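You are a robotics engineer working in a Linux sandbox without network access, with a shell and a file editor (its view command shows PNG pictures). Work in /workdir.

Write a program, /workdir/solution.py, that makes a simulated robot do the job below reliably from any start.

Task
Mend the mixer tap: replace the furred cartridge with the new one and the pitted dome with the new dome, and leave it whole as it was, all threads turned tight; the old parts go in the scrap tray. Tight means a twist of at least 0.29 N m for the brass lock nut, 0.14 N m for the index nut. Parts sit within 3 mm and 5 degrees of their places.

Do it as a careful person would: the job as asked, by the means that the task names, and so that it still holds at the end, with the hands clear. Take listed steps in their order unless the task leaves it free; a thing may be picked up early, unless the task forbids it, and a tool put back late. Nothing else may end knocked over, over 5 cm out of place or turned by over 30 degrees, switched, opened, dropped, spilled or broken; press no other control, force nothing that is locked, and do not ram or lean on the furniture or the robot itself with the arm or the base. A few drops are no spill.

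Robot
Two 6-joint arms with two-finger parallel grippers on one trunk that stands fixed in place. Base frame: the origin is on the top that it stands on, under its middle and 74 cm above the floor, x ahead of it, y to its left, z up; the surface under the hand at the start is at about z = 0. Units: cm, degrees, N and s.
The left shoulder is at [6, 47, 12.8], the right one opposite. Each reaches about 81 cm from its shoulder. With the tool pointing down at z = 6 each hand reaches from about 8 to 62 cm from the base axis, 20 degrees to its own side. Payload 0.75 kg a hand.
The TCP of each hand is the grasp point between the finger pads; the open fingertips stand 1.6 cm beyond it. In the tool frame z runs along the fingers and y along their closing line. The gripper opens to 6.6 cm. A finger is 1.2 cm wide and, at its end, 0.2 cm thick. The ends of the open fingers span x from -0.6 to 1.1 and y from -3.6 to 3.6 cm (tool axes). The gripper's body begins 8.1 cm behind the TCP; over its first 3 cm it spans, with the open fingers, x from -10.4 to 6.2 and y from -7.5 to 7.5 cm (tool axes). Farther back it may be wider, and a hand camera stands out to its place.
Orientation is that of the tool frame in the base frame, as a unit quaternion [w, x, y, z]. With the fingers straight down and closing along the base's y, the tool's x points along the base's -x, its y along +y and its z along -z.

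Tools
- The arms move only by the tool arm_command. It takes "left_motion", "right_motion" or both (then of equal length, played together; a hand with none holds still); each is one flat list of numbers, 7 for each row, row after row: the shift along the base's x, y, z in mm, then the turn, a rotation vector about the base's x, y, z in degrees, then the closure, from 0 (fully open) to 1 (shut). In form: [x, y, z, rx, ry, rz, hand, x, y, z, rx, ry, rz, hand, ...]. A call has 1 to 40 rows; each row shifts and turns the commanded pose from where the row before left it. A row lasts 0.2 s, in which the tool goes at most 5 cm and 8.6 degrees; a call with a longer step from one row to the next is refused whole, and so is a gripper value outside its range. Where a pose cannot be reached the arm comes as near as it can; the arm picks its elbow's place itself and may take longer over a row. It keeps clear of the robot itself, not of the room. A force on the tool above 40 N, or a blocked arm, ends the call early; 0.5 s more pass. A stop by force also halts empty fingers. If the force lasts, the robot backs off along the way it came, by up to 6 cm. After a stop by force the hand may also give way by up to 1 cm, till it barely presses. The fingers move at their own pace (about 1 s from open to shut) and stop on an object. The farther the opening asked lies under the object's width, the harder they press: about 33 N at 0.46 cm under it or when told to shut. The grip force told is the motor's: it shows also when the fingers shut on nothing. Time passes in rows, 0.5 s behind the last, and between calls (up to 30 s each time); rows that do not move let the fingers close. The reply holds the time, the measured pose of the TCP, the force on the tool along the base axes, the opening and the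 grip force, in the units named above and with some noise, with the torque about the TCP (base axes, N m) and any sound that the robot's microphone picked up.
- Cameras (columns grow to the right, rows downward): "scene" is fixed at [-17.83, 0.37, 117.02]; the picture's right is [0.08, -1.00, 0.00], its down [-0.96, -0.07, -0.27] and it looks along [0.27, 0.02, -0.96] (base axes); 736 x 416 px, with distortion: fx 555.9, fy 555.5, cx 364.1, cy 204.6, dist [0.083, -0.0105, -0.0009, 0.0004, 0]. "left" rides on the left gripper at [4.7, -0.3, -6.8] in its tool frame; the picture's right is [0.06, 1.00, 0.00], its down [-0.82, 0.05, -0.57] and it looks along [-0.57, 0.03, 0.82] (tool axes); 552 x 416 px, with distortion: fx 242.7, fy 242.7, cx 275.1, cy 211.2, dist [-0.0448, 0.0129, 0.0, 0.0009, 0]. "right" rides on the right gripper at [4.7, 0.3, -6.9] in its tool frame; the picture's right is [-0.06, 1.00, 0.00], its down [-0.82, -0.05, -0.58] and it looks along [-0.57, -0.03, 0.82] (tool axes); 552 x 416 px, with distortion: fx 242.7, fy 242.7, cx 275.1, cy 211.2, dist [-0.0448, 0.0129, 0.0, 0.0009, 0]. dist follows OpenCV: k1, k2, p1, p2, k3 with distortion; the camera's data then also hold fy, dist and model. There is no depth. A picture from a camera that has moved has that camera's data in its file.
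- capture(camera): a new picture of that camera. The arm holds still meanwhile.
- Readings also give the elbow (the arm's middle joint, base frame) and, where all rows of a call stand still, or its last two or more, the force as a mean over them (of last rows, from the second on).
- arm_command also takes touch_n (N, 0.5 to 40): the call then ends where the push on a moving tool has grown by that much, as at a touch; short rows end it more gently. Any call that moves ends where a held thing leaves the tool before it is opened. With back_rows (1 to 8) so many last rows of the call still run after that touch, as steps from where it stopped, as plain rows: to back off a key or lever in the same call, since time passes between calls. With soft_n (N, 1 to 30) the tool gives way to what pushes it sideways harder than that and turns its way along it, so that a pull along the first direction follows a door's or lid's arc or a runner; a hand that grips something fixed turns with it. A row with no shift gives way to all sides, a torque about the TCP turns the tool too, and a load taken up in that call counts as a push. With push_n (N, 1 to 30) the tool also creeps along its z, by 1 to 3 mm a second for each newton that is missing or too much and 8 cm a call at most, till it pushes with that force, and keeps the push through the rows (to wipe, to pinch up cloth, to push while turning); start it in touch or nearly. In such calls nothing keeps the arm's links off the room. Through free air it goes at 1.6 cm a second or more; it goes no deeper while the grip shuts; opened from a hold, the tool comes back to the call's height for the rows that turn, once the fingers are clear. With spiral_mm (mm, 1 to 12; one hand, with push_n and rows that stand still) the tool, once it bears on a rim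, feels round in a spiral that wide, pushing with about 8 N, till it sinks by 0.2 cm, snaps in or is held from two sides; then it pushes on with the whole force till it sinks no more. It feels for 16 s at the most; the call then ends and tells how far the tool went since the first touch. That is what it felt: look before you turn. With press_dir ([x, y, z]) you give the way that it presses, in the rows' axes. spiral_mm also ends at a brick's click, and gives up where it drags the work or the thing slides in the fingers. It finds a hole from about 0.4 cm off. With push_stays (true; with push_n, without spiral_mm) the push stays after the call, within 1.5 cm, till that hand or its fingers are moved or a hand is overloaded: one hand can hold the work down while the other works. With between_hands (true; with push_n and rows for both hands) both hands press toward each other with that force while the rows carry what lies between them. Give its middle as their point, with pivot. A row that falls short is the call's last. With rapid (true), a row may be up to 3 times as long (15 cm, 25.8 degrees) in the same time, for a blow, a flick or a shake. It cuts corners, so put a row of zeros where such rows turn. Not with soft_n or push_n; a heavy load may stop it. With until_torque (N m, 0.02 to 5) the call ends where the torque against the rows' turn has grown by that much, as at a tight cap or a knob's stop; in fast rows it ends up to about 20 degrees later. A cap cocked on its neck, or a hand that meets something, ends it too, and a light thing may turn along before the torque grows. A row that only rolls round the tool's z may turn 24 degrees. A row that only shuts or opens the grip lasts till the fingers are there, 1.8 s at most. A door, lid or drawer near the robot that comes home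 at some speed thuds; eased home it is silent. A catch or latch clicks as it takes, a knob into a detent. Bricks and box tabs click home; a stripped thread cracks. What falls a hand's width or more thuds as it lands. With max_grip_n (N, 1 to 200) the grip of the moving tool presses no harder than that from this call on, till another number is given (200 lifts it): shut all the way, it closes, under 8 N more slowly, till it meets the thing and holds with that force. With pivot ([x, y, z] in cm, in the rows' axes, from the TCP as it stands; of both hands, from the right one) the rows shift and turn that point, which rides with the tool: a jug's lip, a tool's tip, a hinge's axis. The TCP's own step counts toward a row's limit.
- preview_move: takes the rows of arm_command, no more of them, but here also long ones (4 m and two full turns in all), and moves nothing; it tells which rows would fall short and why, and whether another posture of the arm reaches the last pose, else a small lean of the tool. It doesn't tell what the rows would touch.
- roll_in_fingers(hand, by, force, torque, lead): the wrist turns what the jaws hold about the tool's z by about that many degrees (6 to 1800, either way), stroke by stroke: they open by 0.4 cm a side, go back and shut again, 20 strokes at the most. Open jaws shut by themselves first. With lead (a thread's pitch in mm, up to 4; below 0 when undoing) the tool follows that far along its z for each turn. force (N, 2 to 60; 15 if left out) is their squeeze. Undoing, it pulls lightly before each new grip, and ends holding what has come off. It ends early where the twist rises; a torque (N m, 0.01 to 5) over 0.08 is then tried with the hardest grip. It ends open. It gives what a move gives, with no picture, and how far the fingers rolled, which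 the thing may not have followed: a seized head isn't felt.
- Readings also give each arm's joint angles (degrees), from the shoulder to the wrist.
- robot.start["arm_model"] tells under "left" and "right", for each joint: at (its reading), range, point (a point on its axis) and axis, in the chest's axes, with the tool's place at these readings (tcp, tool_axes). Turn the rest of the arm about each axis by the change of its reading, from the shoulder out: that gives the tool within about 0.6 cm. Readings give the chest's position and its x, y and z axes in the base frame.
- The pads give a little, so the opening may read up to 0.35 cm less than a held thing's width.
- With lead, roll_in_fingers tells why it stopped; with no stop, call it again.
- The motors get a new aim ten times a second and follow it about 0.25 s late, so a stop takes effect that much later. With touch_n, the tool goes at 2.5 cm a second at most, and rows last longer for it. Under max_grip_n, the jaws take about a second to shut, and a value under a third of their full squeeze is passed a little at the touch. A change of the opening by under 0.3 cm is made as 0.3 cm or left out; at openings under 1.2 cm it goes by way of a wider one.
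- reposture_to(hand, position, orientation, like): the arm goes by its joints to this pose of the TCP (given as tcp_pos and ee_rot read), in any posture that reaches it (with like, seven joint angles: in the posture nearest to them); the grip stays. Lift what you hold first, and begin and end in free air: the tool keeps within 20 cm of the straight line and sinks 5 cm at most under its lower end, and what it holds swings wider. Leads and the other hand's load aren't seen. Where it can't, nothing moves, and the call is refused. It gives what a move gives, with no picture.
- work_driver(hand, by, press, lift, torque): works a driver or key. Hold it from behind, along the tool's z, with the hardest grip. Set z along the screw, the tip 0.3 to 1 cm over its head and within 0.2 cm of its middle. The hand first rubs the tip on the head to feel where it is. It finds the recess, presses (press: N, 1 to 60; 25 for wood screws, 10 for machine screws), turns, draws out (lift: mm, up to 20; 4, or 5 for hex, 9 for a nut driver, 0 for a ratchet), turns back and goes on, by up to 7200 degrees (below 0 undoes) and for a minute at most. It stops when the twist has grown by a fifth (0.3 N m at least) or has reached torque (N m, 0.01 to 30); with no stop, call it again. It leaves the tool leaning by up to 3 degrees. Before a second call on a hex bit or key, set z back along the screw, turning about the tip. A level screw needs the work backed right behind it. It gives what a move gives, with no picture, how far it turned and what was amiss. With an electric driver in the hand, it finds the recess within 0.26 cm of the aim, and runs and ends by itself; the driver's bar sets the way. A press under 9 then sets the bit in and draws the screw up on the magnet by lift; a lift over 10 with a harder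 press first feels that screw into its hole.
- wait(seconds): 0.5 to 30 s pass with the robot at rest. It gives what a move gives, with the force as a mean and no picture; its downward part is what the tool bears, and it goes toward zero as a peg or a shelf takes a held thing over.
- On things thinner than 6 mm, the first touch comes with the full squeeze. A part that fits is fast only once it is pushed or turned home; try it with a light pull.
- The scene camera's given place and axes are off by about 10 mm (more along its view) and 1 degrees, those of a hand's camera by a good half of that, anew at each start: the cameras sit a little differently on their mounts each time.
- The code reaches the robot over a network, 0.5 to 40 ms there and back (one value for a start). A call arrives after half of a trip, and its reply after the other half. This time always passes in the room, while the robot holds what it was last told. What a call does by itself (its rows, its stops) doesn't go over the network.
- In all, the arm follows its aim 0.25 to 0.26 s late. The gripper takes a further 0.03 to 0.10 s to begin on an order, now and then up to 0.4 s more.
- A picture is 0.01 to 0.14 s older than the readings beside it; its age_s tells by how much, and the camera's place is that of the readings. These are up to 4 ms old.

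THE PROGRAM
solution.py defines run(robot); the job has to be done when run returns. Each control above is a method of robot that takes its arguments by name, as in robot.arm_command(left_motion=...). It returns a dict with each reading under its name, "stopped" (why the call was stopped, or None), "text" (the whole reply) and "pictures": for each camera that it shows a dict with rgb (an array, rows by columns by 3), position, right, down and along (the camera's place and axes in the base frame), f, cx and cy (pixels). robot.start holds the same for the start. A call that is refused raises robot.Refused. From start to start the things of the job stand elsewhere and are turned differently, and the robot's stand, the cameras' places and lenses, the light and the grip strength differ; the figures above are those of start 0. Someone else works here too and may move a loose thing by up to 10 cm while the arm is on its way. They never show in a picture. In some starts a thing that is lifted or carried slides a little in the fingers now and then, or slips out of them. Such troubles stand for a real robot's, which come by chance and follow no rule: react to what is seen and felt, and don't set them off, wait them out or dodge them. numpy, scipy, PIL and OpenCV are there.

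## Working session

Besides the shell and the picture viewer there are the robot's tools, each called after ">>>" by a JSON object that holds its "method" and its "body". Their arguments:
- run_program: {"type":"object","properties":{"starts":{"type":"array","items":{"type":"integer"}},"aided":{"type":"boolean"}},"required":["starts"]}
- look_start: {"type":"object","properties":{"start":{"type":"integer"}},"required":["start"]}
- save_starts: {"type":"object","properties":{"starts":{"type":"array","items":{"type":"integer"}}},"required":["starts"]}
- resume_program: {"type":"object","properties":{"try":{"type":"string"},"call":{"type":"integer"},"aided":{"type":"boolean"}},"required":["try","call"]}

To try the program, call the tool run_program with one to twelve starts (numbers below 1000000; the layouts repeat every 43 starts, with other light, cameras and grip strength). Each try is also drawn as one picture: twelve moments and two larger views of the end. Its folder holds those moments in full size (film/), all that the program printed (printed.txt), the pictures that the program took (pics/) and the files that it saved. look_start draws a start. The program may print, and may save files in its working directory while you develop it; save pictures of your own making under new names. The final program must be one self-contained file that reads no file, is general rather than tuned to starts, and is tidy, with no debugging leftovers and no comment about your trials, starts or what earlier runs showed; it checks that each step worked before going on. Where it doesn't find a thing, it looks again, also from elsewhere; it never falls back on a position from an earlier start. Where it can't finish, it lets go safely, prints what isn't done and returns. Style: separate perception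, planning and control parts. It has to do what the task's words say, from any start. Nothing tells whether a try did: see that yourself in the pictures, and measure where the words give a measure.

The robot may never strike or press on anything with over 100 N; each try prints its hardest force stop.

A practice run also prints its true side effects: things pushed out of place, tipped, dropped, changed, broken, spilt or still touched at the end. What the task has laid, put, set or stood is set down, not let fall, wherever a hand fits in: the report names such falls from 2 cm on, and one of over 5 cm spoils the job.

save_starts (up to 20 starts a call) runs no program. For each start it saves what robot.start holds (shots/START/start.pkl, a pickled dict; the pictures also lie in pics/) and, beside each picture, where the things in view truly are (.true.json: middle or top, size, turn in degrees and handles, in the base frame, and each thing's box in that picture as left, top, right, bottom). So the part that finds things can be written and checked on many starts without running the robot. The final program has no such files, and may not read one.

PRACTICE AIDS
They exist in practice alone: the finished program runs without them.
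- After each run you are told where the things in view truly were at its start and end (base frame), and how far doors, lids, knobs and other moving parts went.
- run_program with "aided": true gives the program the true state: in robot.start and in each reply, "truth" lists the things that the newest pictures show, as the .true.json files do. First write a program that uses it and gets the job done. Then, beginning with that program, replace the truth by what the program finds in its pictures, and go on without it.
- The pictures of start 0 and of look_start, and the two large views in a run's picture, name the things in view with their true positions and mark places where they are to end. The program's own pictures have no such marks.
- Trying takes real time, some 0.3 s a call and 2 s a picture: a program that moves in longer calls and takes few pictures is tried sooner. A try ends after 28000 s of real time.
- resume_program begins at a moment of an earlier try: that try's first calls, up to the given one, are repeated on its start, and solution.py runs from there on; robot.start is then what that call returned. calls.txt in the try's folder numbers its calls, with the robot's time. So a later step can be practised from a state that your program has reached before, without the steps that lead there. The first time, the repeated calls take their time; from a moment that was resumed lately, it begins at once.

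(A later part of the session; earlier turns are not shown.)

```bash
cd /workdir/dev && cat p5_job.py
```

```text
# ======================================================================================
# The job
# ======================================================================================


class Job:
    TRIES = 7

    def __init__(self, robot):
        self.robot, self.bench = robot, Bench()
        self.right, self.left = Hand(robot, "right", self.bench), Hand(robot, "left", self.bench)
        self.hand = self.right

    @property
    def other_hand(self):
        return self.left if self.hand is self.right else self.right

    def steps(self):
        return [("finding the tap", self.survey),
                ("taking off the index nut", lambda: self.remove(INDEX_NUT)),
                ("taking off the lever", lambda: self.remove(LEVER)),
                ("scrapping the pitted dome", lambda: self.discard(OLD_DOME)),
                ("taking off the lock nut", lambda: self.remove(LOCK_NUT)),
                ("scrapping the furred cartridge", lambda: self.discard(OLD_CARTRIDGE)),
                ("fitting the new cartridge", lambda: self.install(NEW_CARTRIDGE)),
                ("tightening the lock nut", lambda: self.install(LOCK_NUT)),
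                ("fitting the new dome", lambda: self.install(NEW_DOME)),
                ("fitting the lever", lambda: self.install(LEVER)),
                ("tightening the index nut", lambda: self.install(INDEX_NUT)),
                ("checking the scrap tray", self.check_scrap)]

    # --- finding things ---

    def survey(self):
        bench, hand = self.bench, self.right
        if abs(self.left.pose.p[1]) < 38:
            self.left.retreat()
        hand.wake()
        views = []
        for pose in survey_poses(hand.model):
            hand.glide(pose)
            views.append(hand.look())
        middle = standing((28, 0, OLD_DOME.seat))
        domes = [seen for view in views for seen in find(view, OLD_DOME.shape, middle, 24.0, 3.0, count=3)]
        for dome in sorted(domes, key=lambda seen: -seen.score)[:4]:
            close_views = hand.calibrate(standing(at_height(dome.pose.p, 0)), 20.0, INDEX_NUT.shape, INDEX_NUT.seat)
            if close_views:
                break
        else:
            raise Trouble("the tap is not to be seen")
        views += close_views
        self.square_up(views)
        bench.tap = hand.calibration.tap_pose()
        lever = spin(close_views, LEVER.shape, standing(at_height(hand.tap, LEVER.seat)))
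        lever = refine(close_views, LEVER.shape, lever, lever, [0.05, 0.05, 0.1, 0, 0, 5])
        bench.lever_heading = heading(lever.R[:, 0])
        for view in views:
            bench.note(view)
        bench.tray = find_tray(views, hand.chain.shoulder + [20, 17, 0], 32.0)
        for part in (NEW_CARTRIDGE, NEW_DOME):
            place = most_seen([self.candidates(view, part) for view in views])
            if place:
                bench.loose[part] = place
        bench.find_easel()
        for part in (NEW_CARTRIDGE, NEW_DOME):
            if part not in bench.loose:
                self.locate(part)

    def square_up(self, views):
        """Turn the calibrated frame so that the foot of the robot's mast lies where it belongs."""
        hand = self.right
        for view in views:
            view.camera = hand.model.camera(view.joints)
        feet = [seen.pose.p for view in views for seen in find(view, MAST_FOOT, standing(MAST_PLACE), 4.0, 0.2, count=1)
                if seen.score > 0.2]
        if feet:
            foot = np.median(feet, 0)
            hand.calibration.swing(heading(MAST_PLACE - hand.chain.shoulder) - heading(foot - hand.chain.shoulder))
        for view in views:
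            view.camera = hand.model.camera(view.joints)

    def candidates(self, view, part, near=None, reach=45.0):
        """Sightings of a loose part that don't coincide with anything else that is known."""
        others = cKDTree(self.bench.things(without=part)[:, :2])
        near = standing(self.bench.ground(self.bench.tap.p + [0, -15, 0] if near is None else near))
        return [seen for seen in find(view, part.shape, near, reach, 0.2)
                if seen.score > Hand.SURE and others.query(seen.pose.p[:2])[0] > 0.5 * part.shape.radius]

    def wider_views(self):
        hand = self.hand
        for pose in survey_poses(hand.model):
            hand.go(pose)
            yield hand.look()
        for turned, side in itertools.product((0, 70, -70), range(0, 360, 90)):
            yield hand.look_at(self.bench.tap.p + level(side + 45) * 13, turned)
        picture = self.robot.capture(camera="scene")["pictures"]["scene"]
        yield View(picture["rgb"], Lens(picture), given_pose(picture))

    def confirm(self, part, near, reach):
        for turned in (0, 70, -70):
            view = self.hand.look_at(near, turned)
            for seen in self.candidates(view, part, near, reach) if view else ():
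                return seen.pose
        return None

    def seek_standing(self, part, last):
        """The pose of a part that stands near `last` or anywhere else; or None."""
        place = self.confirm(part, last.p, 14.0) if last else None
        for view in filter(None, self.wider_views()) if place is None else ():
            for seen in self.candidates(view, part)[:2]:
                place = self.confirm(part, seen.pose.p, 4.0)
                if place:
                    return place
        return place

    def covered_spots(self, part, last):
        """Spots that used to be vacant and are not now: first those around `last`, then farther out."""
        bench, tried = self.bench, []
        near = bench.ground(middle_of(part, last) if last else bench.tap.p)
        for middle in bench.search_spots(near):
            views, vacant = self.hand.look_round(middle, (0, 70, -70)), bench.vacant(part, middle)
            spots = find_covered(views, vacant, part.shape) if views and len(vacant) else []
            for spot in sorted(map(bench.ground, spots), key=lambda spot: np.linalg.norm(spot - near))[:4]:
                if all(np.linalg.norm(spot - other) > 1.5 for other in tried):
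                    tried.append(spot)
                    yield spot
        place = self.seek_standing(part, last)
        if place:
            yield bench.ground(place.p)

    def seek_fallen(self, part, last):
        """The pose of a part that may have come to rest any way up, from close views; or None."""
        for spot in self.covered_spots(part, last):
            views = self.hand.look_round(spot, (-100, 0, 100), spot[2] + part.shape.height + 6.0)
            place = find_fallen(views, part.shape, spot) if len(views) > 1 else None
            if place and self.bench.admits(part, place, spot[2]):
                return place
        return None

    def locate(self, part):
        """Where the loose part is now; what one hand doesn't see, the other one looks for."""
        last = self.bench.loose.get(part)
        ways = [self.seek_fallen] if part in self.bench.fallen else [self.seek_standing, self.seek_fallen]
        searches = list(itertools.product((self.hand, self.other_hand), ways))
        if last is None:  # a part that hasn't been seen yet is more likely hidden than fallen
            searches.sort(key=lambda search: ways.index(search[1]))
        for hand, seek in searches:
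            self.use(hand)
            place = seek(part, last)
            if place:
                self.bench.loose[part] = place
                return place
        raise Trouble(f"the {part.name} is not to be seen")

    def locate_neighbours(self, part):
        """Find the standing parts anew that a fallen one may have pushed."""
        bench = self.bench
        for other, last in list(bench.loose.items()):
            if other not in bench.fallen and np.linalg.norm(last.p - bench.loose[part].p) < 20:
                bench.loose[other] = self.confirm(other, last.p, 14.0) or last

    def locate_tray(self):
        """Find the tray anew; what stands in it has moved with it."""
        bench, last = self.bench, self.bench.tray
        inside = [part for part, pose in bench.loose.items() if bench.in_tray(pose.p)]
        views = self.hand.look_round(last.p, (30, -30)) if last else []
        tray = find_tray(views, last.p, 20.0) if views else None
        wider = filter(None, self.wider_views())
        while tray is None:
            views.append(next(wider, None))
            if views[-1] is None:
                raise Trouble("the scrap tray is not to be seen")
            tray = find_tray(views, self.right.chain.shoulder + [20, 17, 0], 36.0)
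        bench.tray = tray
        for part in inside:
            bench.loose[part] = bench.loose[part].shifted(tray.p - last.p)

    # --- moving parts ---

    def use(self, hand):
        """Work with this hand from now on, the other one out of its way."""
        if hand is not self.hand:
            self.hand.retreat()
            self.hand = hand
        if not hand.calibrated:
            hand.wake()
            top = self.bench.mounted[-1] if self.bench.mounted else None
            if not hand.calibrate(self.bench.tap, 0.3, top.shape if top else TAP_BODY, top.seat if top else 0.0):
                raise Trouble(f"the {hand.side} hand doesn't find the tap")
            hand.calibration.agree_with(self.bench.tap)

    def plan_pick(self, hand, part, place, cramped=False):
        """The best grasp of a loose part with which this hand can also bring it to the tap; or None.

        Where it is `cramped`, the fingers open less, may grip higher and may swing outward on the way up."""
        def reaches_tap(yaw, pitch):
            q = hand.model.joints_for(hand_pose(at_tap, yaw, pitch))
            return q is not None and abs(q[5]) < 160

        outward = heading(self.bench.tap.p - hand.chain.shoulder)
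        margin = level(outward) * (2.5 if hand is self.left else 0.0)
        at_tap = at_height(self.bench.tap.p + margin, self.bench.top + part.grip)
        pitches = (0, 10, -10, 20, -20, 30, -30, 40)
        if part is LEVER:
            askews = (0, 25, -25, 155, -155) + ((35, -35, 145, -145, 180) if cramped else ())
            attitudes = [(heading(place.R[:, 0]) + askew, pitch) for askew in askews
                         for pitch in pitches if reaches_tap(self.bench.lever_heading + askew, pitch)]
        else:
            pitches = [pitch for pitch in pitches if reaches_tap(outward + (150 if pitch < 0 else 0), pitch)]
            attitudes = itertools.product(range(0, 360, 15), pitches)
        grips = (part.grip, part.grip + min(0.8, part.shape.height / 3)) if cramped else (part.grip,)
        poses = [hand_pose(place.p + UP * grip, yaw, pitch) for yaw, pitch in attitudes for grip in grips]
        opening, rise = (part.width + 0.8, hand.HOVER) if cramped else (part.opening, self.bench.top + 1.0)
        grasp = choose_grasp(hand.model, self.bench.obstacles(part), poses, opening, rise)
        return grasp if grasp and grasp.room >= 0 else None

    def tip_up(self, part, place):
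        """Give the fallen part a quarter turn, or move it to where that can be done; returns False if it can't."""
        hand, obstacles = self.hand, self.bench.obstacles(part)
        poses = tipping_poses(hand.model, obstacles, part, place)
        if poses and part is LEVER:
            hand.turn_over(place, poses)
            return True
        grasp = (poses[0] if poses else fallen_grasp(hand.model, obstacles, part, place, MOVING)
                 or end_grasp(hand.model, obstacles, part, place))
        if grasp:
            hand.grip(part, place, grasp)
            hand.carry(part)
            self.park()
        return grasp is not None

    def stand_up(self, part):
        """Find the loose part and, if it has fallen over, stand it up; returns its pose."""
        for _ in range(self.TRIES):
            place = self.locate(part)
            if not leans(place):
                return place
            if not self.tip_up(part, place):
                if self.hand is self.left or np.linalg.norm(place.p - self.left.chain.shoulder) > 58:
                    break
                self.use(self.left)
        raise Cramped(f"the {part.name} has fallen over and can't be stood up")

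    def hand_for(self, part, place):
        """The hand that is to take a standing part: the right one, unless the left has much more room."""
        for cramped in (False, True):
            right = self.plan_pick(self.right, part, place, cramped)
            left = None if right and right.room > 1.0 else self.plan_pick(self.left, part, place, cramped)
            if right or left:
                break
        return self.left if left and (right is None or left.room > right.room + 0.7) else self.right

    def pick(self, part):
        """Find the loose part and take it."""
        self.use(self.right if part in self.bench.fallen else self.hand_for(part, self.bench.loose[part]))
        place = self.stand_up(part)
        hand = self.hand_for(part, place)
        if hand is not self.hand:
            self.use(hand)
            place = self.stand_up(part)
        grasp = self.plan_pick(self.hand, part, place) or self.plan_pick(self.hand, part, place, cramped=True)
        if grasp is None:
            raise Cramped(f"the fingers can't get at the {part.name}")
        self.hand.grip(part, place, grasp.pose, grasp.opening)
        self.hand.carry(part)

    def detach(self, part):
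        """Take the topmost part off the tap; returns False if it isn't there."""
        self.use(self.right)
        hand = self.hand
        yaw = hand.outward
        if part in THREADS:
            yaw = hand.stroke_yaw(-1)
        elif part is LEVER:
            yaw = self.bench.lever_heading + (180 if abs(wrap(self.bench.lever_heading - yaw)) > 150 else 0)
        place = hand.grip_on_tap(part, yaw)
        if place is None:
            self.bench.take_off(part)
            self.bench.lose(part, hand.tap)
            return False
        if part in THREADS and not leans(place):
            hand.unscrew(part)
        elif not hand.rises(max(1.5, TAP_BODY.height + 0.3 - hand.foot[2]), 10.0 if part in THREADS else 30.0):
            raise Trouble(f"the {part.name} doesn't come off")
        hand.carry(part)
        return True

    def fetch(self, part):
        """Take the part off the tap or from where it lies; parts that leave the hand no room there are moved away."""
        if part in self.bench.mounted and self.detach(part):
            return
        try:
            self.pick(part)
        except Cramped:
            for other in self.bench.neighbours(part):
                with suppress(Cramped):
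                    self.persist(other, self.pick, self.park)
            self.pick(part)

    def plan_put(self, spot, turned=None, least_room=-np.inf, rise=3.5):
        """The roomiest pose of the held part on `spot`, with this heading if one is given; or None.

        A part that can't be brought upright yet is laid so that it can be tipped up next."""
        hand, part, obstacles = self.hand, self.hand.part, self.bench.obstacles()
        places = resting_poses(part, hand.hold, spot, range(0, 360, 15) if turned is None else [turned])
        poses = [hand.placing(place) for place in places
                 if place.R[2, 2] > 0.5 or tipping_poses(hand.model, obstacles, part, place)]
        grasp = choose_grasp(hand.model, obstacles, poses, min(MAX_OPENING, part.width + 1.2), rise)
        return grasp.pose @ hand.hold if grasp and grasp.room > least_room else None

    def park(self):
        """Set the held part down on a bare spot."""
        hand, part, unfit = self.hand, self.hand.part, []
        for _ in range(2 * self.TRIES):
            for spot in self.bench.parking_spots(part, hand.chain.shoulder, unfit):
                place = self.plan_put(spot.p, heading(spot.R[:, 0]) if part is LEVER else None, least_room=0.3)
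                view = hand.look_at(spot.p) if place else None
                if view and spot_is_bare(view, part.shape, spot):
                    hand.set_down(place)
                    return
                unfit.append(spot.p)
        raise Trouble(f"there is no room to put the {part.name} down")

    def scrap(self):
        """Set the held part down in the scrap tray."""
        bench, part = self.bench, self.hand.part
        self.locate_tray()
        place = self.plan_put(bench.tray_spot(part))
        if place is None:
            raise Trouble(f"the hand can't bring the {part.name} into the tray")
        self.hand.set_down(place)
        if not bench.in_tray(bench.loose[part].p, 0.7 * part.shape.radius):
            raise Trouble(f"the {part.name} is not in the tray")

    def scrapped(self, part):
        """Whether the part is seen in the scrap tray."""
        if part in self.bench.mounted:
            return False
        self.use(self.right)
        self.locate_tray()
        return self.bench.in_tray(middle_of(part, self.locate(part)))

    def mount(self, part):
        """Bring the held part onto the tap and make it fast."""
        hand, bench = self.hand, self.bench
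        self.right.heard, self.left.heard = [], []
        place = self.plan_put(at_height(hand.tap, part.seat), bench.lever_heading if part is LEVER else None,
                              rise=FITTINGS[part].entry + 0.2 - part.seat)
        if place is None or leans(place):
            raise Trouble(f"the hand can't bring the {part.name} onto the tap")
        hand.lower_onto_tap(place.R)
        bench.put_on(part, hand.foot[2])
        hand.release(part.opening)
        if part in THREADS:
            self.tighten(part)
        seated = self.sits(part)
        if part in PUSHES and not seated:
            self.use(self.right)
            self.hand.push_home(part)
            seated = self.sits(part)
        if not seated:
            raise Trouble(f"the {part.name} doesn't sit in its place")

    def tighten(self, part):
        """Grip the nut that rests on its thread squarely, and screw it on."""
        self.hand.rise_from(part)
        self.use(self.right)
        place = self.hand.grip_on_tap(part, self.hand.stroke_yaw(1))
        if place is None or leans(place) or place.p[2] > FITTINGS[part].deep + 0.3:
            raise Trouble(f"the {part.name} doesn't rest on its thread")
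        twist = self.hand.screw_on(part)
        self.bench.proud = 0.0
        print(f"The {part.name} is tightened to about {twist:.2f} N m.")

    def sits(self, part):
        """Whether the part that has just been fitted is seen in its place; the lever must have snapped in, too."""
        hand, bench = self.hand, self.bench
        hand.rise_from(part)
        seen = hand.see_on_tap(part)
        if seen is None or leans(seen):
            raise Trouble(f"the {part.name} doesn't stand upright on the tap")
        rise = seen.p[2] - part.seat
        bench.proud = rise if rise > 0.28 else 0.0
        if part is LEVER and abs(wrap(heading(seen.R[:, 0]) - bench.lever_heading)) > 3.0:
            raise Trouble("the lever doesn't point the way it did")
        return not bench.proud and (part is not LEVER or "snap" in hand.heard)

    # --- steps, each tried again after a mishap ---

    def remove(self, part):
        self.persist(part, self.fetch, self.park)

    def discard(self, part):
        self.persist(part, self.fetch, self.scrap, done=self.scrapped)

    def install(self, part):
        self.persist(part, self.fetch, lambda: self.mount(part))

    def check_scrap(self):
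        for part in (OLD_DOME, OLD_CARTRIDGE):
            self.discard(part)

    def persist(self, part, take, finish, done=None):
        """Unless it is `done` with, `take` the part from wherever it is and `finish` with it."""
        for attempt in range(1, self.TRIES + 1):
            try:
                if attempt > 1:
                    self.free_hand()
                if attempt > 2 and part in self.bench.loose:
                    self.bench.fallen.add(part)
                if attempt > 1 and part in self.bench.fallen:
                    self.locate_neighbours(part)
                if not (done and done(part)):
                    take(part)
                    finish()
                return
            except Trouble as trouble:
                self.note_loss(part)
                if attempt == self.TRIES:
                    raise
                print(f"{str(trouble).capitalize()}; trying again.")

    def note_loss(self, part):
        """A part that has left the fingers is sought below them: on the tap, if that is there."""
        hand, bench = self.hand, self.bench
        if hand.part and not hand.held:
            if np.linalg.norm((hand.foot - hand.tap)[:2]) < 3:
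                bench.put_on(hand.part, hand.foot[2])
            else:
                bench.lose(hand.part, hand.foot)
            hand.part = None
        if part in bench.mounted:
            bench.proud = Bench.MOST_PROUD

    def free_hand(self):
        """Put down what the hand holds, or let go of what it grips, and rise."""
        hand = self.hand
        if hand.part:
            self.park()
        else:
            hand.let_go()
        above = Pose(at_height(hand.pose.p, max(hand.pose.p[2], hand.carry_height)), hand.pose.R)
        hand.go(hand.model.reaching(above) or above)

    def stand_clear(self):
        for move in (self.free_hand, self.hand.let_go, self.hand.retreat):
            try:
                move()
            except Trouble as trouble:
                print(f"In bringing the hand clear: {trouble}.")


def run(robot):
    job = Job(robot)
    steps = job.steps()
    try:
        while steps:
            steps[0][1]()
            steps.pop(0)
    except Exception as trouble:  # whatever it is, the hand must still let go safely
        print(f"Stopped: {trouble}. Not done: {', '.join(name for name, _ in steps)}.")
    job.stand_clear()
    if not steps:
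        print("The tap is mended.")
```

```bash
cd /workdir/dev && cat p0_geometry.py
```

```text
"""Mend the mixer tap: new cartridge, new dome, threads tight, old parts in the scrap tray.

Lengths are in cm and angles in degrees. The file has four parts: geometry, perception,
planning and control; the job itself is at the end.
"""
import itertools
from collections import namedtuple
from contextlib import suppress

import cv2
import numpy as np
from scipy.optimize import least_squares
from scipy.spatial import cKDTree
from scipy.spatial.transform import Rotation


class Trouble(Exception):
    """A step did not work."""


class Stopped(Trouble):
    """The robot ended a move early."""


class Barred(Stopped):
    """The robot ended a move that came too near its own mast."""


class Cramped(Trouble):
    """The hand has no room at a loose part."""


# ======================================================================================
# Geometry
# ======================================================================================

UP = np.array([0.0, 0.0, 1.0])
FINGERS_DOWN = np.diag([-1.0, 1.0, -1.0])
MAX_OPENING = 6.6


def turn(rotvec):
    """Rotation matrix of a rotation vector in degrees."""
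    return cv2.Rodrigues(np.radians(np.asarray(rotvec, float)))[0]


def rotvec_of(matrix):
    return Rotation.from_matrix(matrix).as_rotvec(degrees=True)


def unit(vector):
    return vector / np.linalg.norm(vector, axis=-1, keepdims=True)


def wrap(angle):
    return (angle + 180.0) % 360.0 - 180.0


def heading(vector):
    return float(np.degrees(np.arctan2(vector[1], vector[0])))


def level(angle):
    """Level unit vector with this heading."""
    return np.array([np.cos(np.radians(angle)), np.sin(np.radians(angle)), 0.0])


def at_height(point, z):
    return np.array([point[0], point[1], z], float)


def nearest_rotation(matrix):
    u, _, vt = np.linalg.svd(matrix)
    return u @ vt


class Pose(namedtuple("Pose", "p R")):
    """A frame: its origin and its axes (columns)."""

    def __matmul__(self, other):
        return Pose(self.p + self.R @ other.p, self.R @ other.R)

    def inverse(self):
        return Pose(-self.R.T @ self.p, self.R.T)

    def to_world(self, points):
        return np.asarray(points, float) @ self.R.T + self.p

    def to_local(self, points):
        return (np.asarray(points, float) - self.p) @ self.R

    def shifted(self, shift):
        return Pose(self.p + shift, self.R)


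def hand_pose(point, yaw, pitch=0.0):
    """Fingers down, the camera looking toward `yaw`; `pitch` swings the fingers that way."""
    return Pose(np.array(point, float), turn(UP * yaw) @ turn([0, -pitch, 0]) @ FINGERS_DOWN)


def leans(pose):
    """Whether a part at this pose is clearly off the upright."""
    return pose.R[2, 2] < np.cos(np.radians(5.0))


def on_side(pose):
    return abs(pose.R[2, 2]) < 0.5


def by_ends(hold):
    """Whether the fingers close along the axis of a part that has this pose in the hand."""
    return abs(hold.R[1, 2]) > 0.7


def yaw_of(pose):
    return heading(pose.R[:, 1]) - 90.0


class Chain:
    """Kinematics of one arm, from the robot's own description; both arms count their angles alike."""

    JOINTS = [0, 1, 3, 4, 5, 6]
    STRAIGHT_ELBOW, BENT_ELBOW, STRAIGHT_WRIST = 14.0, 26.0, 12.0

    def __init__(self, start, side):
        self.side = side
        model = start["arm_model"][side]
        chest = np.array(start["chest position"], float)
        mirror = np.sign(model["axis"][0][2])
        self.signs = np.array([mirror, 1, 1, mirror, 1, mirror])
        self.zero = np.array(model["at"])[self.JOINTS] * self.signs
        self.limits = np.sort(np.array(model["range"])[self.JOINTS] * self.signs[:, None])
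        self.points = np.array(model["point"])[self.JOINTS] + chest
        self.axes = unit(np.array(model["axis"])[self.JOINTS]) * self.signs[:, None]
        across = unit(np.cross(self.axes[5], model["tool_axes"][0]))
        tcp = self.points[5] + self.axes[5] * (self.axes[5] @ (model["tcp"] + chest - self.points[5]))
        self.tool = Pose(tcp, np.c_[np.cross(across, self.axes[5]), across, self.axes[5]])
        self.shifted = np.zeros(3)

    @property
    def shoulder(self):
        return self.points[1]

    def shift(self, by):
        """Have the arm stand elsewhere than the robot's own readings take it to."""
        self.points, self.tool, self.shifted = self.points + by, self.tool.shifted(by), self.shifted + by

    def links(self, q):
        """The tool's pose, and a point on and the direction of each joint's axis."""
        frame, points, axes = Pose(np.zeros(3), np.eye(3)), [], []
        for point, axis, angle in zip(self.points, self.axes, q - self.zero):
            points.append(frame.to_world(point))
            axes.append(frame.R @ axis)
            rotation = turn(axis * angle)
            frame = frame @ Pose(point - rotation @ point, rotation)
        return frame @ self.tool, np.array(points), np.array(axes)

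    def forward(self, q):
        return self.links(q)[0]

    def inverse(self, goal, seed):
        """Joint angles near `seed` that put the tool at `goal`, or None."""
        q, lever = np.array(seed, float), 20.0
        for _ in range(40):
            pose, points, axes = self.links(q)
            error = np.r_[goal.p - pose.p, np.radians(rotvec_of(goal.R @ pose.R.T)) * lever]
            if np.linalg.norm(error) < 1e-3:
                return q
            jacobian = np.r_[np.cross(axes, pose.p - points).T, axes.T * lever]
            step = np.degrees(np.linalg.solve(jacobian.T @ jacobian + 0.05 * np.eye(6), jacobian.T @ error))
            q += step * min(1.0, 20.0 / np.abs(step).max())
        return None

    def joints_in(self, reply):
        """The joint readings of a reply, refined by its finer reading of the tool's place."""
        q = np.array(reply[self.side + "_joint angles"])[self.JOINTS] * self.signs
        pose, points, axes = self.links(q)
        jacobian = np.radians(np.cross(axes, pose.p - points).T)
        gap = reply[self.side + "_tcp_pos"] + self.shifted - pose.p
        return q + jacobian.T @ np.linalg.solve(jacobian @ jacobian.T + 0.02 * np.eye(3), gap)


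class Lens:
    def __init__(self, picture):
        self.matrix = np.array([[picture["f"], 0, picture["cx"]],
                                [0, picture.get("fy", picture["f"]), picture["cy"]], [0, 0, 1.0]])
        self.dist = np.array(picture.get("dist", np.zeros(5)), float)
        self.f = float(picture["f"])

    def project(self, points):
        """Pixels of points given in the camera's frame."""
        depth = np.maximum(points[..., 2], 0.3)
        x, y = points[..., 0] / depth, points[..., 1] / depth
        k1, k2, p1, p2, k3 = self.dist
        r2 = np.minimum(x * x + y * y, 3.0)
        gain = 1 + r2 * (k1 + r2 * (k2 + r2 * k3))
        u = x * gain + 2 * p1 * x * y + p2 * (r2 + 2 * x * x)
        v = y * gain + p1 * (r2 + 2 * y * y) + 2 * p2 * x * y
        return np.stack([u * self.matrix[0, 0] + self.matrix[0, 2], v * self.matrix[1, 1] + self.matrix[1, 2]], -1)

    def rays(self, pixels):
        flat = cv2.undistortPoints(np.array(pixels, float).reshape(-1, 1, 2), self.matrix, self.dist).reshape(-1, 2)
        return np.c_[flat, np.ones(len(flat))]


def given_pose(picture):
    axes = np.array([picture["right"], picture["down"], picture["along"]], float).T
    return Pose(np.array(picture["position"], float), nearest_rotation(axes))


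class ArmModel:
    """An arm with the errors of its joint readings and of its camera's mount put right."""

    def __init__(self, start, side):
        self.chain = Chain(start, side)
        picture = start["pictures"][side]
        self.lens = Lens(picture)
        self.given_mount = self.chain.forward(self.chain.joints_in(start)).inverse() @ given_pose(picture)
        self.errors = np.zeros(12)

    @property
    def offsets(self):
        return self.errors[:6]

    def mount(self, errors=None):
        errors = self.errors if errors is None else errors
        return Pose(self.given_mount.p + errors[6:9], self.given_mount.R @ turn(errors[9:12]))

    def tool(self, q, errors=None):
        return self.chain.forward(q + (self.errors if errors is None else errors)[:6])

    def camera(self, q, errors=None):
        return self.tool(q, errors) @ self.mount(errors)

    def allows(self, q):
        low, high = self.chain.limits.T
        bent = q[2] >= Chain.STRAIGHT_ELBOW and q[4] >= Chain.STRAIGHT_WRIST
        return bent and bool(np.all((q > low + 2) & (q < high - 1.5)))

    def joints_for(self, goal):
        """The joint readings at which the tool is at `goal`, or None."""
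        swing = heading(goal.p - self.chain.shoulder)
        q = self.chain.inverse(goal, [swing, 15, 75, 0, 85, wrap(swing - yaw_of(goal))])
        if q is None:
            return None
        q = wrap(q - self.offsets)
        return q if self.allows(q) else None

    def at_ease(self, pose):
        """Whether the arm reaches this pose with its elbow bent enough for fine moves."""
        q = self.joints_for(pose)
        return q is not None and q[2] >= Chain.BENT_ELBOW

    def reaching(self, pose, bend=Chain.BENT_ELBOW):
        """`pose` with the fingers swung outward as far as it takes to reach it, or None.

        If that can be done, the elbow is to be bent by at least `bend` there."""
        axis = level(heading(pose.p - self.chain.shoulder) - 90)
        reached = None
        for lean in range(0, 51, 5):
            option = Pose(pose.p, turn(axis * lean) @ pose.R)
            q = self.joints_for(option)
            if q is not None and q[2] >= bend:
                return option
            if q is not None:
                reached = reached or option
        return reached

    def line(self, q, goal, step):
        """Joint readings along the straight way from `q` to `goal`, or None."""
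        end = self.joints_for(goal)
        if end is None:
            return None
        first, last = (self.tool(np.r_[joints[:5], 0.0]) for joints in (q, end))
        swing = rotvec_of(last.R @ first.R.T)
        turning = np.linalg.norm(swing) + abs(end[5] - q[5])
        count = int(max(np.linalg.norm(last.p - first.p) / step, turning / 7.5)) + 1
        path, seed = [], np.r_[q[:5], 0.0] + self.offsets
        seed[2] = max(seed[2], Chain.BENT_ELBOW)  # from a straight elbow the search may bend it the wrong way
        for share in np.arange(1, count + 1) / count:
            seed = self.chain.inverse(Pose(first.p + (last.p - first.p) * share, turn(swing * share) @ first.R), seed)
            if seed is None:
                return None
            path.append(np.r_[(seed - self.offsets)[:5], q[5] + (end[5] - q[5]) * share])
        low, high = self.chain.limits.T
        smooth = np.abs(np.diff([q, *path, end], axis=0)).max() < 30
        return path if smooth and np.all((low < path) & (path < high)) else None
```

```bash
cd /workdir/dev && cat x_dev.py && for s in 416 419 421 424; do echo == $s; tail -n 8 ../runs/084_start$s/log.txt | cut -c1-250; tail -n 5 ../runs/084_start$s/printed.txt | cut -c1-250; done
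```

```text
# ---- development harness: logging only ----
import pickle,time,traceback,os,resource
np.set_printoptions(precision=2, suppress=True, linewidth=220)
LOGF=None; META=[]; DEV=dict(n=0,truth=None,job=None,depth=0,pic=0,t=0)
def log(*a):
    global LOGF
    if LOGF is None: LOGF=open('log.txt','w')
    print('%4d'%DEV['n']+' '*DEV['depth'],*a,file=LOGF); LOGF.flush()
class Spy:
    def __init__(s,robot): s.robot=robot; s.start=robot.start; s.Refused=robot.Refused
    def __getattr__(s,name):
        def f(**kw):
            DEV['n']+=1; r=getattr(s.robot,name)(**kw)
            if name=='capture': DEV['truth']=r.get('truth'); DEV['pic']+=1; return r
            extra=[l for l in r['text'].split('\n') if l and not l.startswith(('head pan','t:','left_','right_','chest','right joints allow','left joints allow','stops so far','taken'))]
            if extra: log('TEXT',name,extra)
            DEV['t']=r['t']
            return r
        return f
def fmt(x):
    if isinstance(x,Part): return x.name
    if isinstance(x,Shape): return next((p.name for p in ALLP if p.shape is x),'shape')
    if isinstance(x,Pose): return '%s/%.0f'%(x.p,heading(x.R[:,0])) if x.R[2,2]>0.5 else '%s/side%.0f'%(x.p,heading(x.R[:,2])) if x.R[2,2]>-0.3 else '%s/y%.0f/t%.0f'%(x.p,yaw_of(x),np.degrees(np.arccos(min(1,-x.R[2,2]))))
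    if isinstance(x,Sighting): return '%s s%.2f'%(fmt(x.pose),x.score)
    if isinstance(x,Grasp): return '%s room %.1f'%(fmt(x.pose),x.room)
    if isinstance(x,float): return '%.2f'%x
    if isinstance(x,np.ndarray): return str(x) if x.size<=6 and x.ndim==1 else '.'
    if isinstance(x,(list,tuple)): return '['+', '.join(fmt(v) for v in x[:3])+']'
    if isinstance(x,(View,Hand,Job,ArmModel)) or callable(x): return getattr(x,'side','') or '.'
    return str(x)
ALLP=[INDEX_NUT,LEVER,LOCK_NUT,OLD_DOME,NEW_DOME,OLD_CARTRIDGE,NEW_CARTRIDGE]
def truth_of(part):
    for t in DEV['truth'] or []:
        if part.name in t['name'] and 'centre' in t:
            c=np.array([*t['centre'][:2],t['foot_top_z'][0]],float)
            if part is LEVER: c-=level(t['yaw']+270)*3.45
            return c,t['yaw']+270,t['tilt']
def traced(cls,name,enter=False,after=None):
    f=getattr(cls,name)
    def g(*a,**k):
        if enter: log('>',name,*map(fmt,a[1:])); DEV['depth']+=1
        try: r=f(*a,**k)
        except Trouble as e:
            if not getattr(e,'told',0): e.told=1; log('!! TROUBLE in',name,e,'p',DEV['job'].hand.pose.p,'w',DEV['job'].hand.width)
            raise
        finally: DEV['depth']-=enter
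        if not enter: log(name,*map(fmt,a[1:]),'->',fmt(r),*(after(a,r) if after else ()))
        return r
    setattr(cls,name,g)
for n in('tip_up','survey','remove','discard','stand_up','seek_fallen','seek_standing','install','pick','detach','park','scrap','mount','locate','locate_tray','free_hand','sits','check_scrap','locate_neighbours'): traced(Job,n,True)
for n in('plan_pick','plan_put'): traced(Job,n)
for n in('grip','grip_on_tap','set_down','unscrew','screw_on','lower_onto_tap','push_home','calibrate','turn_over'): traced(Hand,n,True)
def vs(h,part,pose):
    t=truth_of(part)
    if not t or pose is None: return ()
    T=DEV.get('tap'); return ('TRUE',t[0],'tilt',t[2],'err',pose.p-t[0]-(h.tap-T if T is not None else 0))
traced(Hand,'measure',after=lambda a,r:vs(a[0],a[1],r))
traced(Hand,'inspect',after=lambda a,r:(a[0].part.name,'hold',a[0].hold.p,'pitch %.1f'%upright_pitch(a[0].hold),'s%.2f'%DEV['held'].score,*vs(a[0],a[0].part,a[0].pose@a[0].hold)))
traced(Hand,'slide',after=lambda a,r:('p',a[0].pose.p,'F',a[0].force))
traced(Hand,'close'); traced(Hand,'see_on_tap',after=lambda a,r:('s%.2f'%DEV['ontap'].score,*vs(a[0],a[1],r))); traced(Hand,'_tighten',after=lambda a,r:('z %.2f'%a[0].pose.p[2],np.array(DEV.pop('tw',[])[-22:])))
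traced(Calibration,'fit_fingers'); traced(Calibration,'swing')
traced(Calibration,'fit_tap',after=lambda a,r:([len(m[1]) for m in a[0].marks],'q',a[0].quality(),a[0].model.errors,a[0].tap))
_roll=Hand.roll
def roll(s,a,**k):
    r=_roll(s,a,**k)
    if 0<a<50: DEV.setdefault('tw',[]).append(s.twist)
    return r
Hand.roll=roll
_settle=Hand.settle
def settle(s,g,point=(0,0,0),**k):
    n=DEV['n']; _settle(s,g,point,**k)
    if DEV['n']-n>8: log('settle slow',DEV['n']-n,s.error(g,point),'elbow %.0f'%s.q[2])
Hand.settle=settle
_find,_held,_ontap=find,find_held,find_on_tap
def find_on_tap(view,shape,seat,rise):
    r=DEV['ontap']=_ontap(view,shape,seat,rise); META.append(dict(kind='ontap',pic=view.pic,shape=fmt(shape),near=tuple(seat),reach=rise,cam=tuple(view.camera),res=[(tuple(r.pose),r.score)])); return r
_read=Arm._read
def read(s,r):
    _read(s,r)
    if hasattr(s,'aim'):
        st=[f.name for f in traceback.extract_stack() if f.name not in('g','read','_call','_send','_follow','f','<lambda>')][-4:]
        DEV.setdefault('cf',open('steps.txt','w')) if 'cf' not in DEV else 0
        print(DEV['n'],s.side[0],'/'.join(st),s.pose.p,'j6 %.0f'%s.q[5],'F',s.force,'tw %.2f w %.2f'%(s.twist,s.width),'lag',s.aim-s.q,file=DEV['cf'],flush=True)
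Arm._read=read
def find(view,shape,near,reach,*a,**k):
    r=_find(view,shape,near,reach,*a,**k); META.append(dict(kind='find',pic=view.pic,shape=fmt(shape),near=tuple(near),reach=reach,cam=tuple(view.camera),res=[(tuple(x.pose),x.score) for x in r]))
    if DEV['job'].bench.tap and 'locate' in ''.join(x.name for x in traceback.extract_stack()) or reach in(3.,2.): log('   find',view.pic,fmt(shape),fmt(r))
    return r
def find_held(view,shape,exp):
    r=DEV['held']=_held(view,shape,exp); META.append(dict(kind='held',pic=view.pic,shape=fmt(shape),near=tuple(exp),cam=tuple(view.camera),res=[(tuple(r.pose),r.score)])); return r
_vinit=View.__init__
def vinit(s,rgb,lens,camera,covered=(),joints=None):
    _vinit(s,rgb,lens,camera,covered,joints); s.pic=DEV['pic']; h=DEV['job'].hand
    META.append(dict(kind='view',pic=s.pic,lens=lens.__dict__,cam=tuple(camera),covered=covered,q=joints,side=h.side,w=h.width,tool=tuple(h.pose),errors=h.model.errors.copy(),truth=DEV['truth'],tap=h.tap))
View.__init__=vinit
_survey=Job.survey
def survey(s):
    T={t['name']:t for t in s.robot.start.get('truth',[])}
    _survey(s); b=s.bench
    if 'index nut' in T: DEV['tap']=at_height(T['index nut']['centre'],0)
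    log('TAP',fmt(b.tap),'true',DEV.get('tap'),'lever %.1f'%b.lever_heading,'tray',fmt(b.tray),T.get('scrap tray',{}).get('centre'),[(p.name,v.p,T.get(p.name,{}).get('centre')) for p,v in b.loose.items()])
    im=np.zeros((*b.bare.shape,3),np.uint8); im[b.seen]=90; im[b.bare]=(90,160,210); im[b.white&~b.bare]=255; im=cv2.resize(im,None,fx=5,fy=5,interpolation=0)
    for P,col in((b.clutter(),None),(b.things(),(0,160,0))):
        for x,y,z in P[np.argsort(P[:,2])]: cv2.circle(im,(int((y+72.5)*5),int((x+14.5)*5)),1,col or ((0,0,255) if z>5 else (255,0,0)),-1)
    cv2.imwrite('map.png',im[::-1,::-1])
Job.survey=survey
_jinit=Job.__init__
def jinit(s,robot): _jinit(s,robot); DEV['job']=s
Job.__init__=jinit
_steps=Job.steps
Job.steps=lambda s:_steps(s)[:globals().get('NSTEPS',99)]
_run=run
for _n in ('survey','persist'):
    def _w(f):
        def g(*a,**k):
            try: return f(*a,**k)
            except Trouble: raise
            except Exception: log('CRASH',traceback.format_exc()); raise
        return g
    setattr(Job,_n,_w(getattr(Job,_n)))
def run(robot):
    t0=time.time(); c0=time.process_time()
    try: _run(Spy(robot))
    except Exception: log(traceback.format_exc()); raise
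    finally:
        log('END t',DEV['t'],'real %.0f cpu %.0f mem %.0f'%(time.time()-t0,time.process_time()-c0,resource.getrusage(resource.RUSAGE_SELF).ru_maxrss/1024))
        h=DEV['job'].right; pickle.dump(dict(meta=META,errors=h.model.errors,tap=h.tap,start={k:v for k,v in robot.start.items()}),open('meta.pkl','wb'))
_lean=find_leaning
def find_leaning(views,shape,seat,rise):
    r=_lean(views,shape,seat,rise); a=r.pose.R[:,2]; part=next(p for p in ALLP if p.shape is shape)
    log('find_leaning',[v.pic for v in views],fmt(r),'tilt %.0f dir %.0f'%(np.degrees(np.arccos(a[2])),heading(a)),'mid',r.pose.to_world(UP*shape.height/2),[(t['centre'],t['tilt']) for t in DEV['truth'] or [] if part.name in t['name']]); return r
_carry=Hand.carry
def carry(s,part):
    done=DEV.setdefault('dropped',set())
    if part.name in globals().get('DROP',()) and part not in done and part in s.bench.mounted:
        done.add(part); rng=np.random.default_rng(int(os.getcwd().split('start')[-1])*100+ALLP.index(part))
        lo,hi={INDEX_NUT:(1.2,3.2),LEVER:(2,4),OLD_DOME:(3,4.8),LOCK_NUT:(3,4.8),OLD_CARTRIDGE:(3.6,5.2)}[part]
        z=part.seat+rng.uniform(lo,hi); off=level(rng.uniform(0,360))*rng.uniform(0.05,0.15 if part is INDEX_NUT else 0.25)
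        s.part=part; s.bench.take_off(part)
        goal=s.pose.shifted(at_height(s.tap+off,z)-s.foot); goal=s.model.reaching(goal)
        s.glide(goal,0.6); s.settle(goal); log('DROP',part.name,'foot',s.foot-s.tap)
        s.open(min(6.6,part.width+1.0)); s.rest(4); raise Trouble('test drop')
    return _carry(s,part)
Hand.carry=carry
_lower=Hand.lower_onto_tap
def lower(s,turned):
    part=s.part; done=DEV.setdefault('dropped2',set())
    if part.name in globals().get('DROP2',()) and part not in done:
        done.add(part); rng=np.random.default_rng(int(os.getcwd().split('start')[-1])*100+50+ALLP.index(part))
        z=FITTINGS[part].entry+rng.uniform(0.2,1.3); off=level(rng.uniform(0,360))*rng.uniform(0.05,0.15 if part is INDEX_NUT else 0.25)
        above=s.placing(Pose(at_height(s.tap,max(FITTINGS[part].entry,s.bench.top)+1.3),turned)); s.go(s.model.reaching(above) or above); s.inspect()
        goal=s.placing(Pose(at_height(s.tap+off,z),turned)); goal=s.model.reaching(goal)
        s.settle(goal,s.hold.p); log('DROP',part.name,'foot',s.foot-s.tap)
        s.open(min(6.6,part.width+1.0)); s.rest(4); raise Trouble('test drop')
    return _lower(s,turned)
Hand.lower_onto_tap=lower

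def tmid(part): return [(t['centre'],t['tilt']) for t in DEV['truth'] or [] if part.name in t['name']]
_bf=best_fit
def best_fit(views,shape,poses,shifts,spread):
    r=_bf(views,shape,poses,shifts,spread); DEV.setdefault('bf',[]).append(r)
    for v in views: META.append(dict(kind='fit',pic=v.pic,shape=fmt(shape),cam=tuple(v.camera),res=[(tuple(r.pose),r.score)]))
    return r
_ff=find_fallen
def find_fallen(views,shape,spot):
    DEV['bf']=[]; t=time.process_time(); out=_ff(views,shape,spot); r=next((s for s in DEV['bf'] if s.pose is out),max(DEV['bf'],key=lambda s:s.score)); part=next(p for p in ALLP if p.shape is shape)
    del META[-len(DEV['bf'])*len(views):]
    for v in views: META.append(dict(kind='fallen',pic=v.pic,shape=fmt(shape),cam=tuple(v.camera),spot=spot,pics=[w.pic for w in views],res=[(tuple(r.pose),r.score)]))
    log('find_fallen',[v.pic for v in views],spot,fmt(r),'all',['%.2f'%s.score for s in DEV['bf']],'mid',r.pose.to_world(UP*shape.height/2),tmid(part),'%.0fs'%(time.process_time()-t),'OK' if out else 'NO'); return out
_fc=find_covered
_patches=patches
def patches(m):
    r=_patches(m); DEV['areas']=[round(float(p.sum())*0.09,1) for p in r if p.sum()*0.09>0.5]; return r
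def find_covered(views,vacant,shape):
    height=shape.radius; r=_fc(views,vacant,shape); log('areas',DEV['areas'],'largest %.0f'%(5*shape.size*shape.radius)); META.append(dict(kind='covered',pic=-1,pics=[v.pic for v in views],vacant=vacant,height=height,res=[])); log('find_covered',[v.pic for v in views],[tuple(np.round(p[:2],1).tolist()) for p in r]); return r
_fg=fallen_grasp
def fallen_grasp(model,obstacles,part,place,pitches):
    r=_fg(model,obstacles,part,place,pitches)
    if 'plan_put' not in ''.join(x.name for x in traceback.extract_stack()) and part.name in globals().get('ENDS',()) and on_side(place) and _eg(model,obstacles,part,place) and part not in DEV.get('ends',()): r=None
    if 'plan_put' not in ''.join(x.name for x in traceback.extract_stack()): log('fallen_grasp',len(pitches),fmt(r))
    return r
_eg=end_grasp
def end_grasp(*a):
    r=_eg(*a); log('end_grasp',fmt(r)); DEV.setdefault('ends',[]).append(a[2]); return r
_lwo=lever_way_out
def lever_way_out(m,o,g,h):
    r=_lwo(m,o,g,h); log('lever_way_out',r and r.p-g.p); return r
traced(Bench,'admits')
_sib=spot_is_bare
def spot_is_bare(v,sh,p):
    r=_sib(v,sh,p); log('spot_is_bare',v.pic,r); return r
def knock(job):
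    h=job.hand; part=h.part; done=DEV.setdefault('knocked',set())
    names=globals().get('KNOCK',()); start=int(os.getcwd().split('start')[-1])
    if not names or part.name!=names[start%len(names)] or part in done: return
    done.add(part); rng=np.random.default_rng(start*100+80+ALLP.index(part))
    off=level(rng.uniform(*globals().get('KDIR',(20,110))))*rng.uniform(2.0,5.0)
    goal=h.model.reaching(h.pose.shifted(at_height(h.tap+off,h.foot[2]+0.5)-h.foot))
    h.glide(goal,1.0); log('KNOCK',part.name,h.foot-h.tap); h.open(min(6.6,part.width+1.4)); h.rest(8); raise Trouble('test drop')
def spill(job):
    knock(job)
    """FALL={name:(tilt,height)}: let the part topple onto a bare spot, once."""
    h=job.hand; part=h.part; done=DEV.setdefault('fell',set())
    if part.name not in globals().get('FALL',{}) or part in done: return
    done.add(part); tilt,z=FALL[part.name]; rng=np.random.default_rng(int(os.getcwd().split('start')[-1])*100+70+ALLP.index(part))
    spot=job.bench.parking_spots(part,h.chain.shoulder,[])[0].p
    for k in range(400):
        goal=hand_pose(spot+UP*(z+part.grip+k//100),rng.uniform(0,360),upright_pitch(h.hold)+(tilt-k//100*6 if tilt>0 else 0))
        if tilt<0 and k==0: z+=0
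        if tilt<0: goal=Pose(goal.p,turn((goal@h.hold).R[:,0]*tilt*rng.choice([-1,1]))@goal.R)
        q=h.model.joints_for(goal)
        if q is not None and abs(q[5])<160 and clearance(h.model,q,6.6,job.bench.obstacles())>1.5 and route(h.model,h.q,goal,h.carry_height,h.width,job.bench.obstacles()): break
    else: log('no spill pose'); return
    h.go(goal); log('SPILL',part.name,h.foot); h.open(min(6.6,part.width+1.4)); h.rest(8); raise Trouble('test drop')
for n in('park','scrap','mount'):
    def wrapn(f):
        def g(s,*a): spill(s); return f(s,*a)
        return g
    setattr(Job,n,wrapn(getattr(Job,n)))
_use=Job.use
def use(s,h):
    if h is not s.hand: log('USE',h.side)
    _use(s,h)
Job.use=use
== 416
2307          find 492 lock nut [[25.6   4.23 -0.  ]/-0 s0.18, [33.69 10.46  0.  ]/0 s0.04, [34.62  9.92 -0.02]/-0 s0.01]
2310          find 493 lock nut []
2311          find 494 lock nut [[ -7.41 -60.47  -0.  ]/-0 s0.31, [22.94 -1.24  0.01]/0 s0.06]
2315          find 495 lock nut [[ -7.12 -58.42  -0.05]/0 s0.00, [ -7.14 -58.42  -0.06]/0 s0.00]
2315     USE left
2315     !! TROUBLE in locate a pose is out of reach p [  5.83 -30.5   24.02] w 6.4
2315 > free_hand
2319 END t 4468.6 real 3507 cpu 362 mem 237
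A pose is out of reach; trying again.
A pose is out of reach; trying again.
A pose is out of reach; trying again.
Stopped: a pose is out of reach. Not done: taking off the lock nut, scrapping the furred cartridge, fitting the new cartridge, tightening the lock nut, fitting the new dome, fitting the lever, tightening the index nut, checking the scrap tray.
In bringing the hand clear: a pose is out of reach.
== 419
2701        find 612 pitted dome [[-2.27 13.62 -0.02]/-0 s0.00]
2705        find 613 pitted dome [[-18.12  23.89   0.01]/0 s0.15, [-8.37 23.12  0.01]/-0 s0.00]
2710        find 614 pitted dome [[ -4.23 -35.24   0.02]/-0 s0.38, [-13.51  21.11  -0.  ]/0 s0.22, [-13.53  15.51  -0.  ]/-0 s0.21]
2714        find 615 pitted dome [[ -5.83 -35.59  -0.01]/-0 s0.35]
2718   USE left
2718   !! TROUBLE in locate a pose is out of reach p [ -3.78 -32.62  10.52] w 6.4
2718 > free_hand
2723 END t 4925.4 real 3928 cpu 480 mem 238
A pose is out of reach; trying again.
The pitted dome is not to be seen; trying again.
A pose is out of reach; trying again.
Stopped: a pose is out of reach. Not done: scrapping the pitted dome, taking off the lock nut, scrapping the furred cartridge, fitting the new cartridge, tightening the lock nut, fitting the new dome, fitting the lever, tightening the index nut, chec
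In bringing the hand clear: a pose is out of reach.
== 421
3239          find 636 new dome [[-0.87  0.67  0.  ]/-0 s0.03, [ 0.35 -5.28 -0.01]/-0 s0.03, [-0.44  4.36  0.01]/-0 s0.00]
3243          find 637 new dome [[-2.1  -0.07 -0.04]/0 s0.13, [-3.49  3.64  0.  ]/0 s0.08, [ 1.74 -1.63  0.03]/-0 s0.03]
3246          find 638 new dome [[-14.2  -26.74   0.02]/0 s0.61, [21.11 17.2  -0.01]/-0 s0.02, [49.12 22.82  0.01]/0 s0.01]
3250          find 639 new dome [[-14.36 -26.64  -0.06]/-0 s0.67, [-14.46 -31.25   0.01]/-0 s0.00]
3254     USE left
3254     !! TROUBLE in locate a pose is out of reach p [ -9.25 -19.23  10.31] w 6.35
3254 > free_hand
3259 END t 5239.8 real 4204 cpu 448 mem 239
A pose is out of reach; trying again.
A pose is out of reach; trying again.
A pose is out of reach; trying again.
Stopped: a pose is out of reach. Not done: fitting the new dome, fitting the lever, tightening the index nut, checking the scrap tray.
In bringing the hand clear: a pose is out of reach.
== 424
1489  > locate_tray
1489   !! TROUBLE in locate_tray a pose is out of reach p [  5.17 -53.09  20.79] w 6.6
1489  > free_hand
1491  > locate_neighbours furred cartridge
1491  > locate_tray
1491   !! TROUBLE in locate_tray a pose is out of reach p [  5.17 -53.09  20.79] w 6.6
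1491 > free_hand
1495 END t 2696.2 real 2311 cpu 223 mem 235
A pose is out of reach; trying again.
A pose is out of reach; trying again.
A pose is out of reach; trying again.
Stopped: a pose is out of reach. Not done: scrapping the furred cartridge, fitting the new cartridge, tightening the lock nut, fitting the new dome, fitting the lever, tightening the index nut, checking the scrap tray.
In bringing the hand clear: a pose is out of reach.
```

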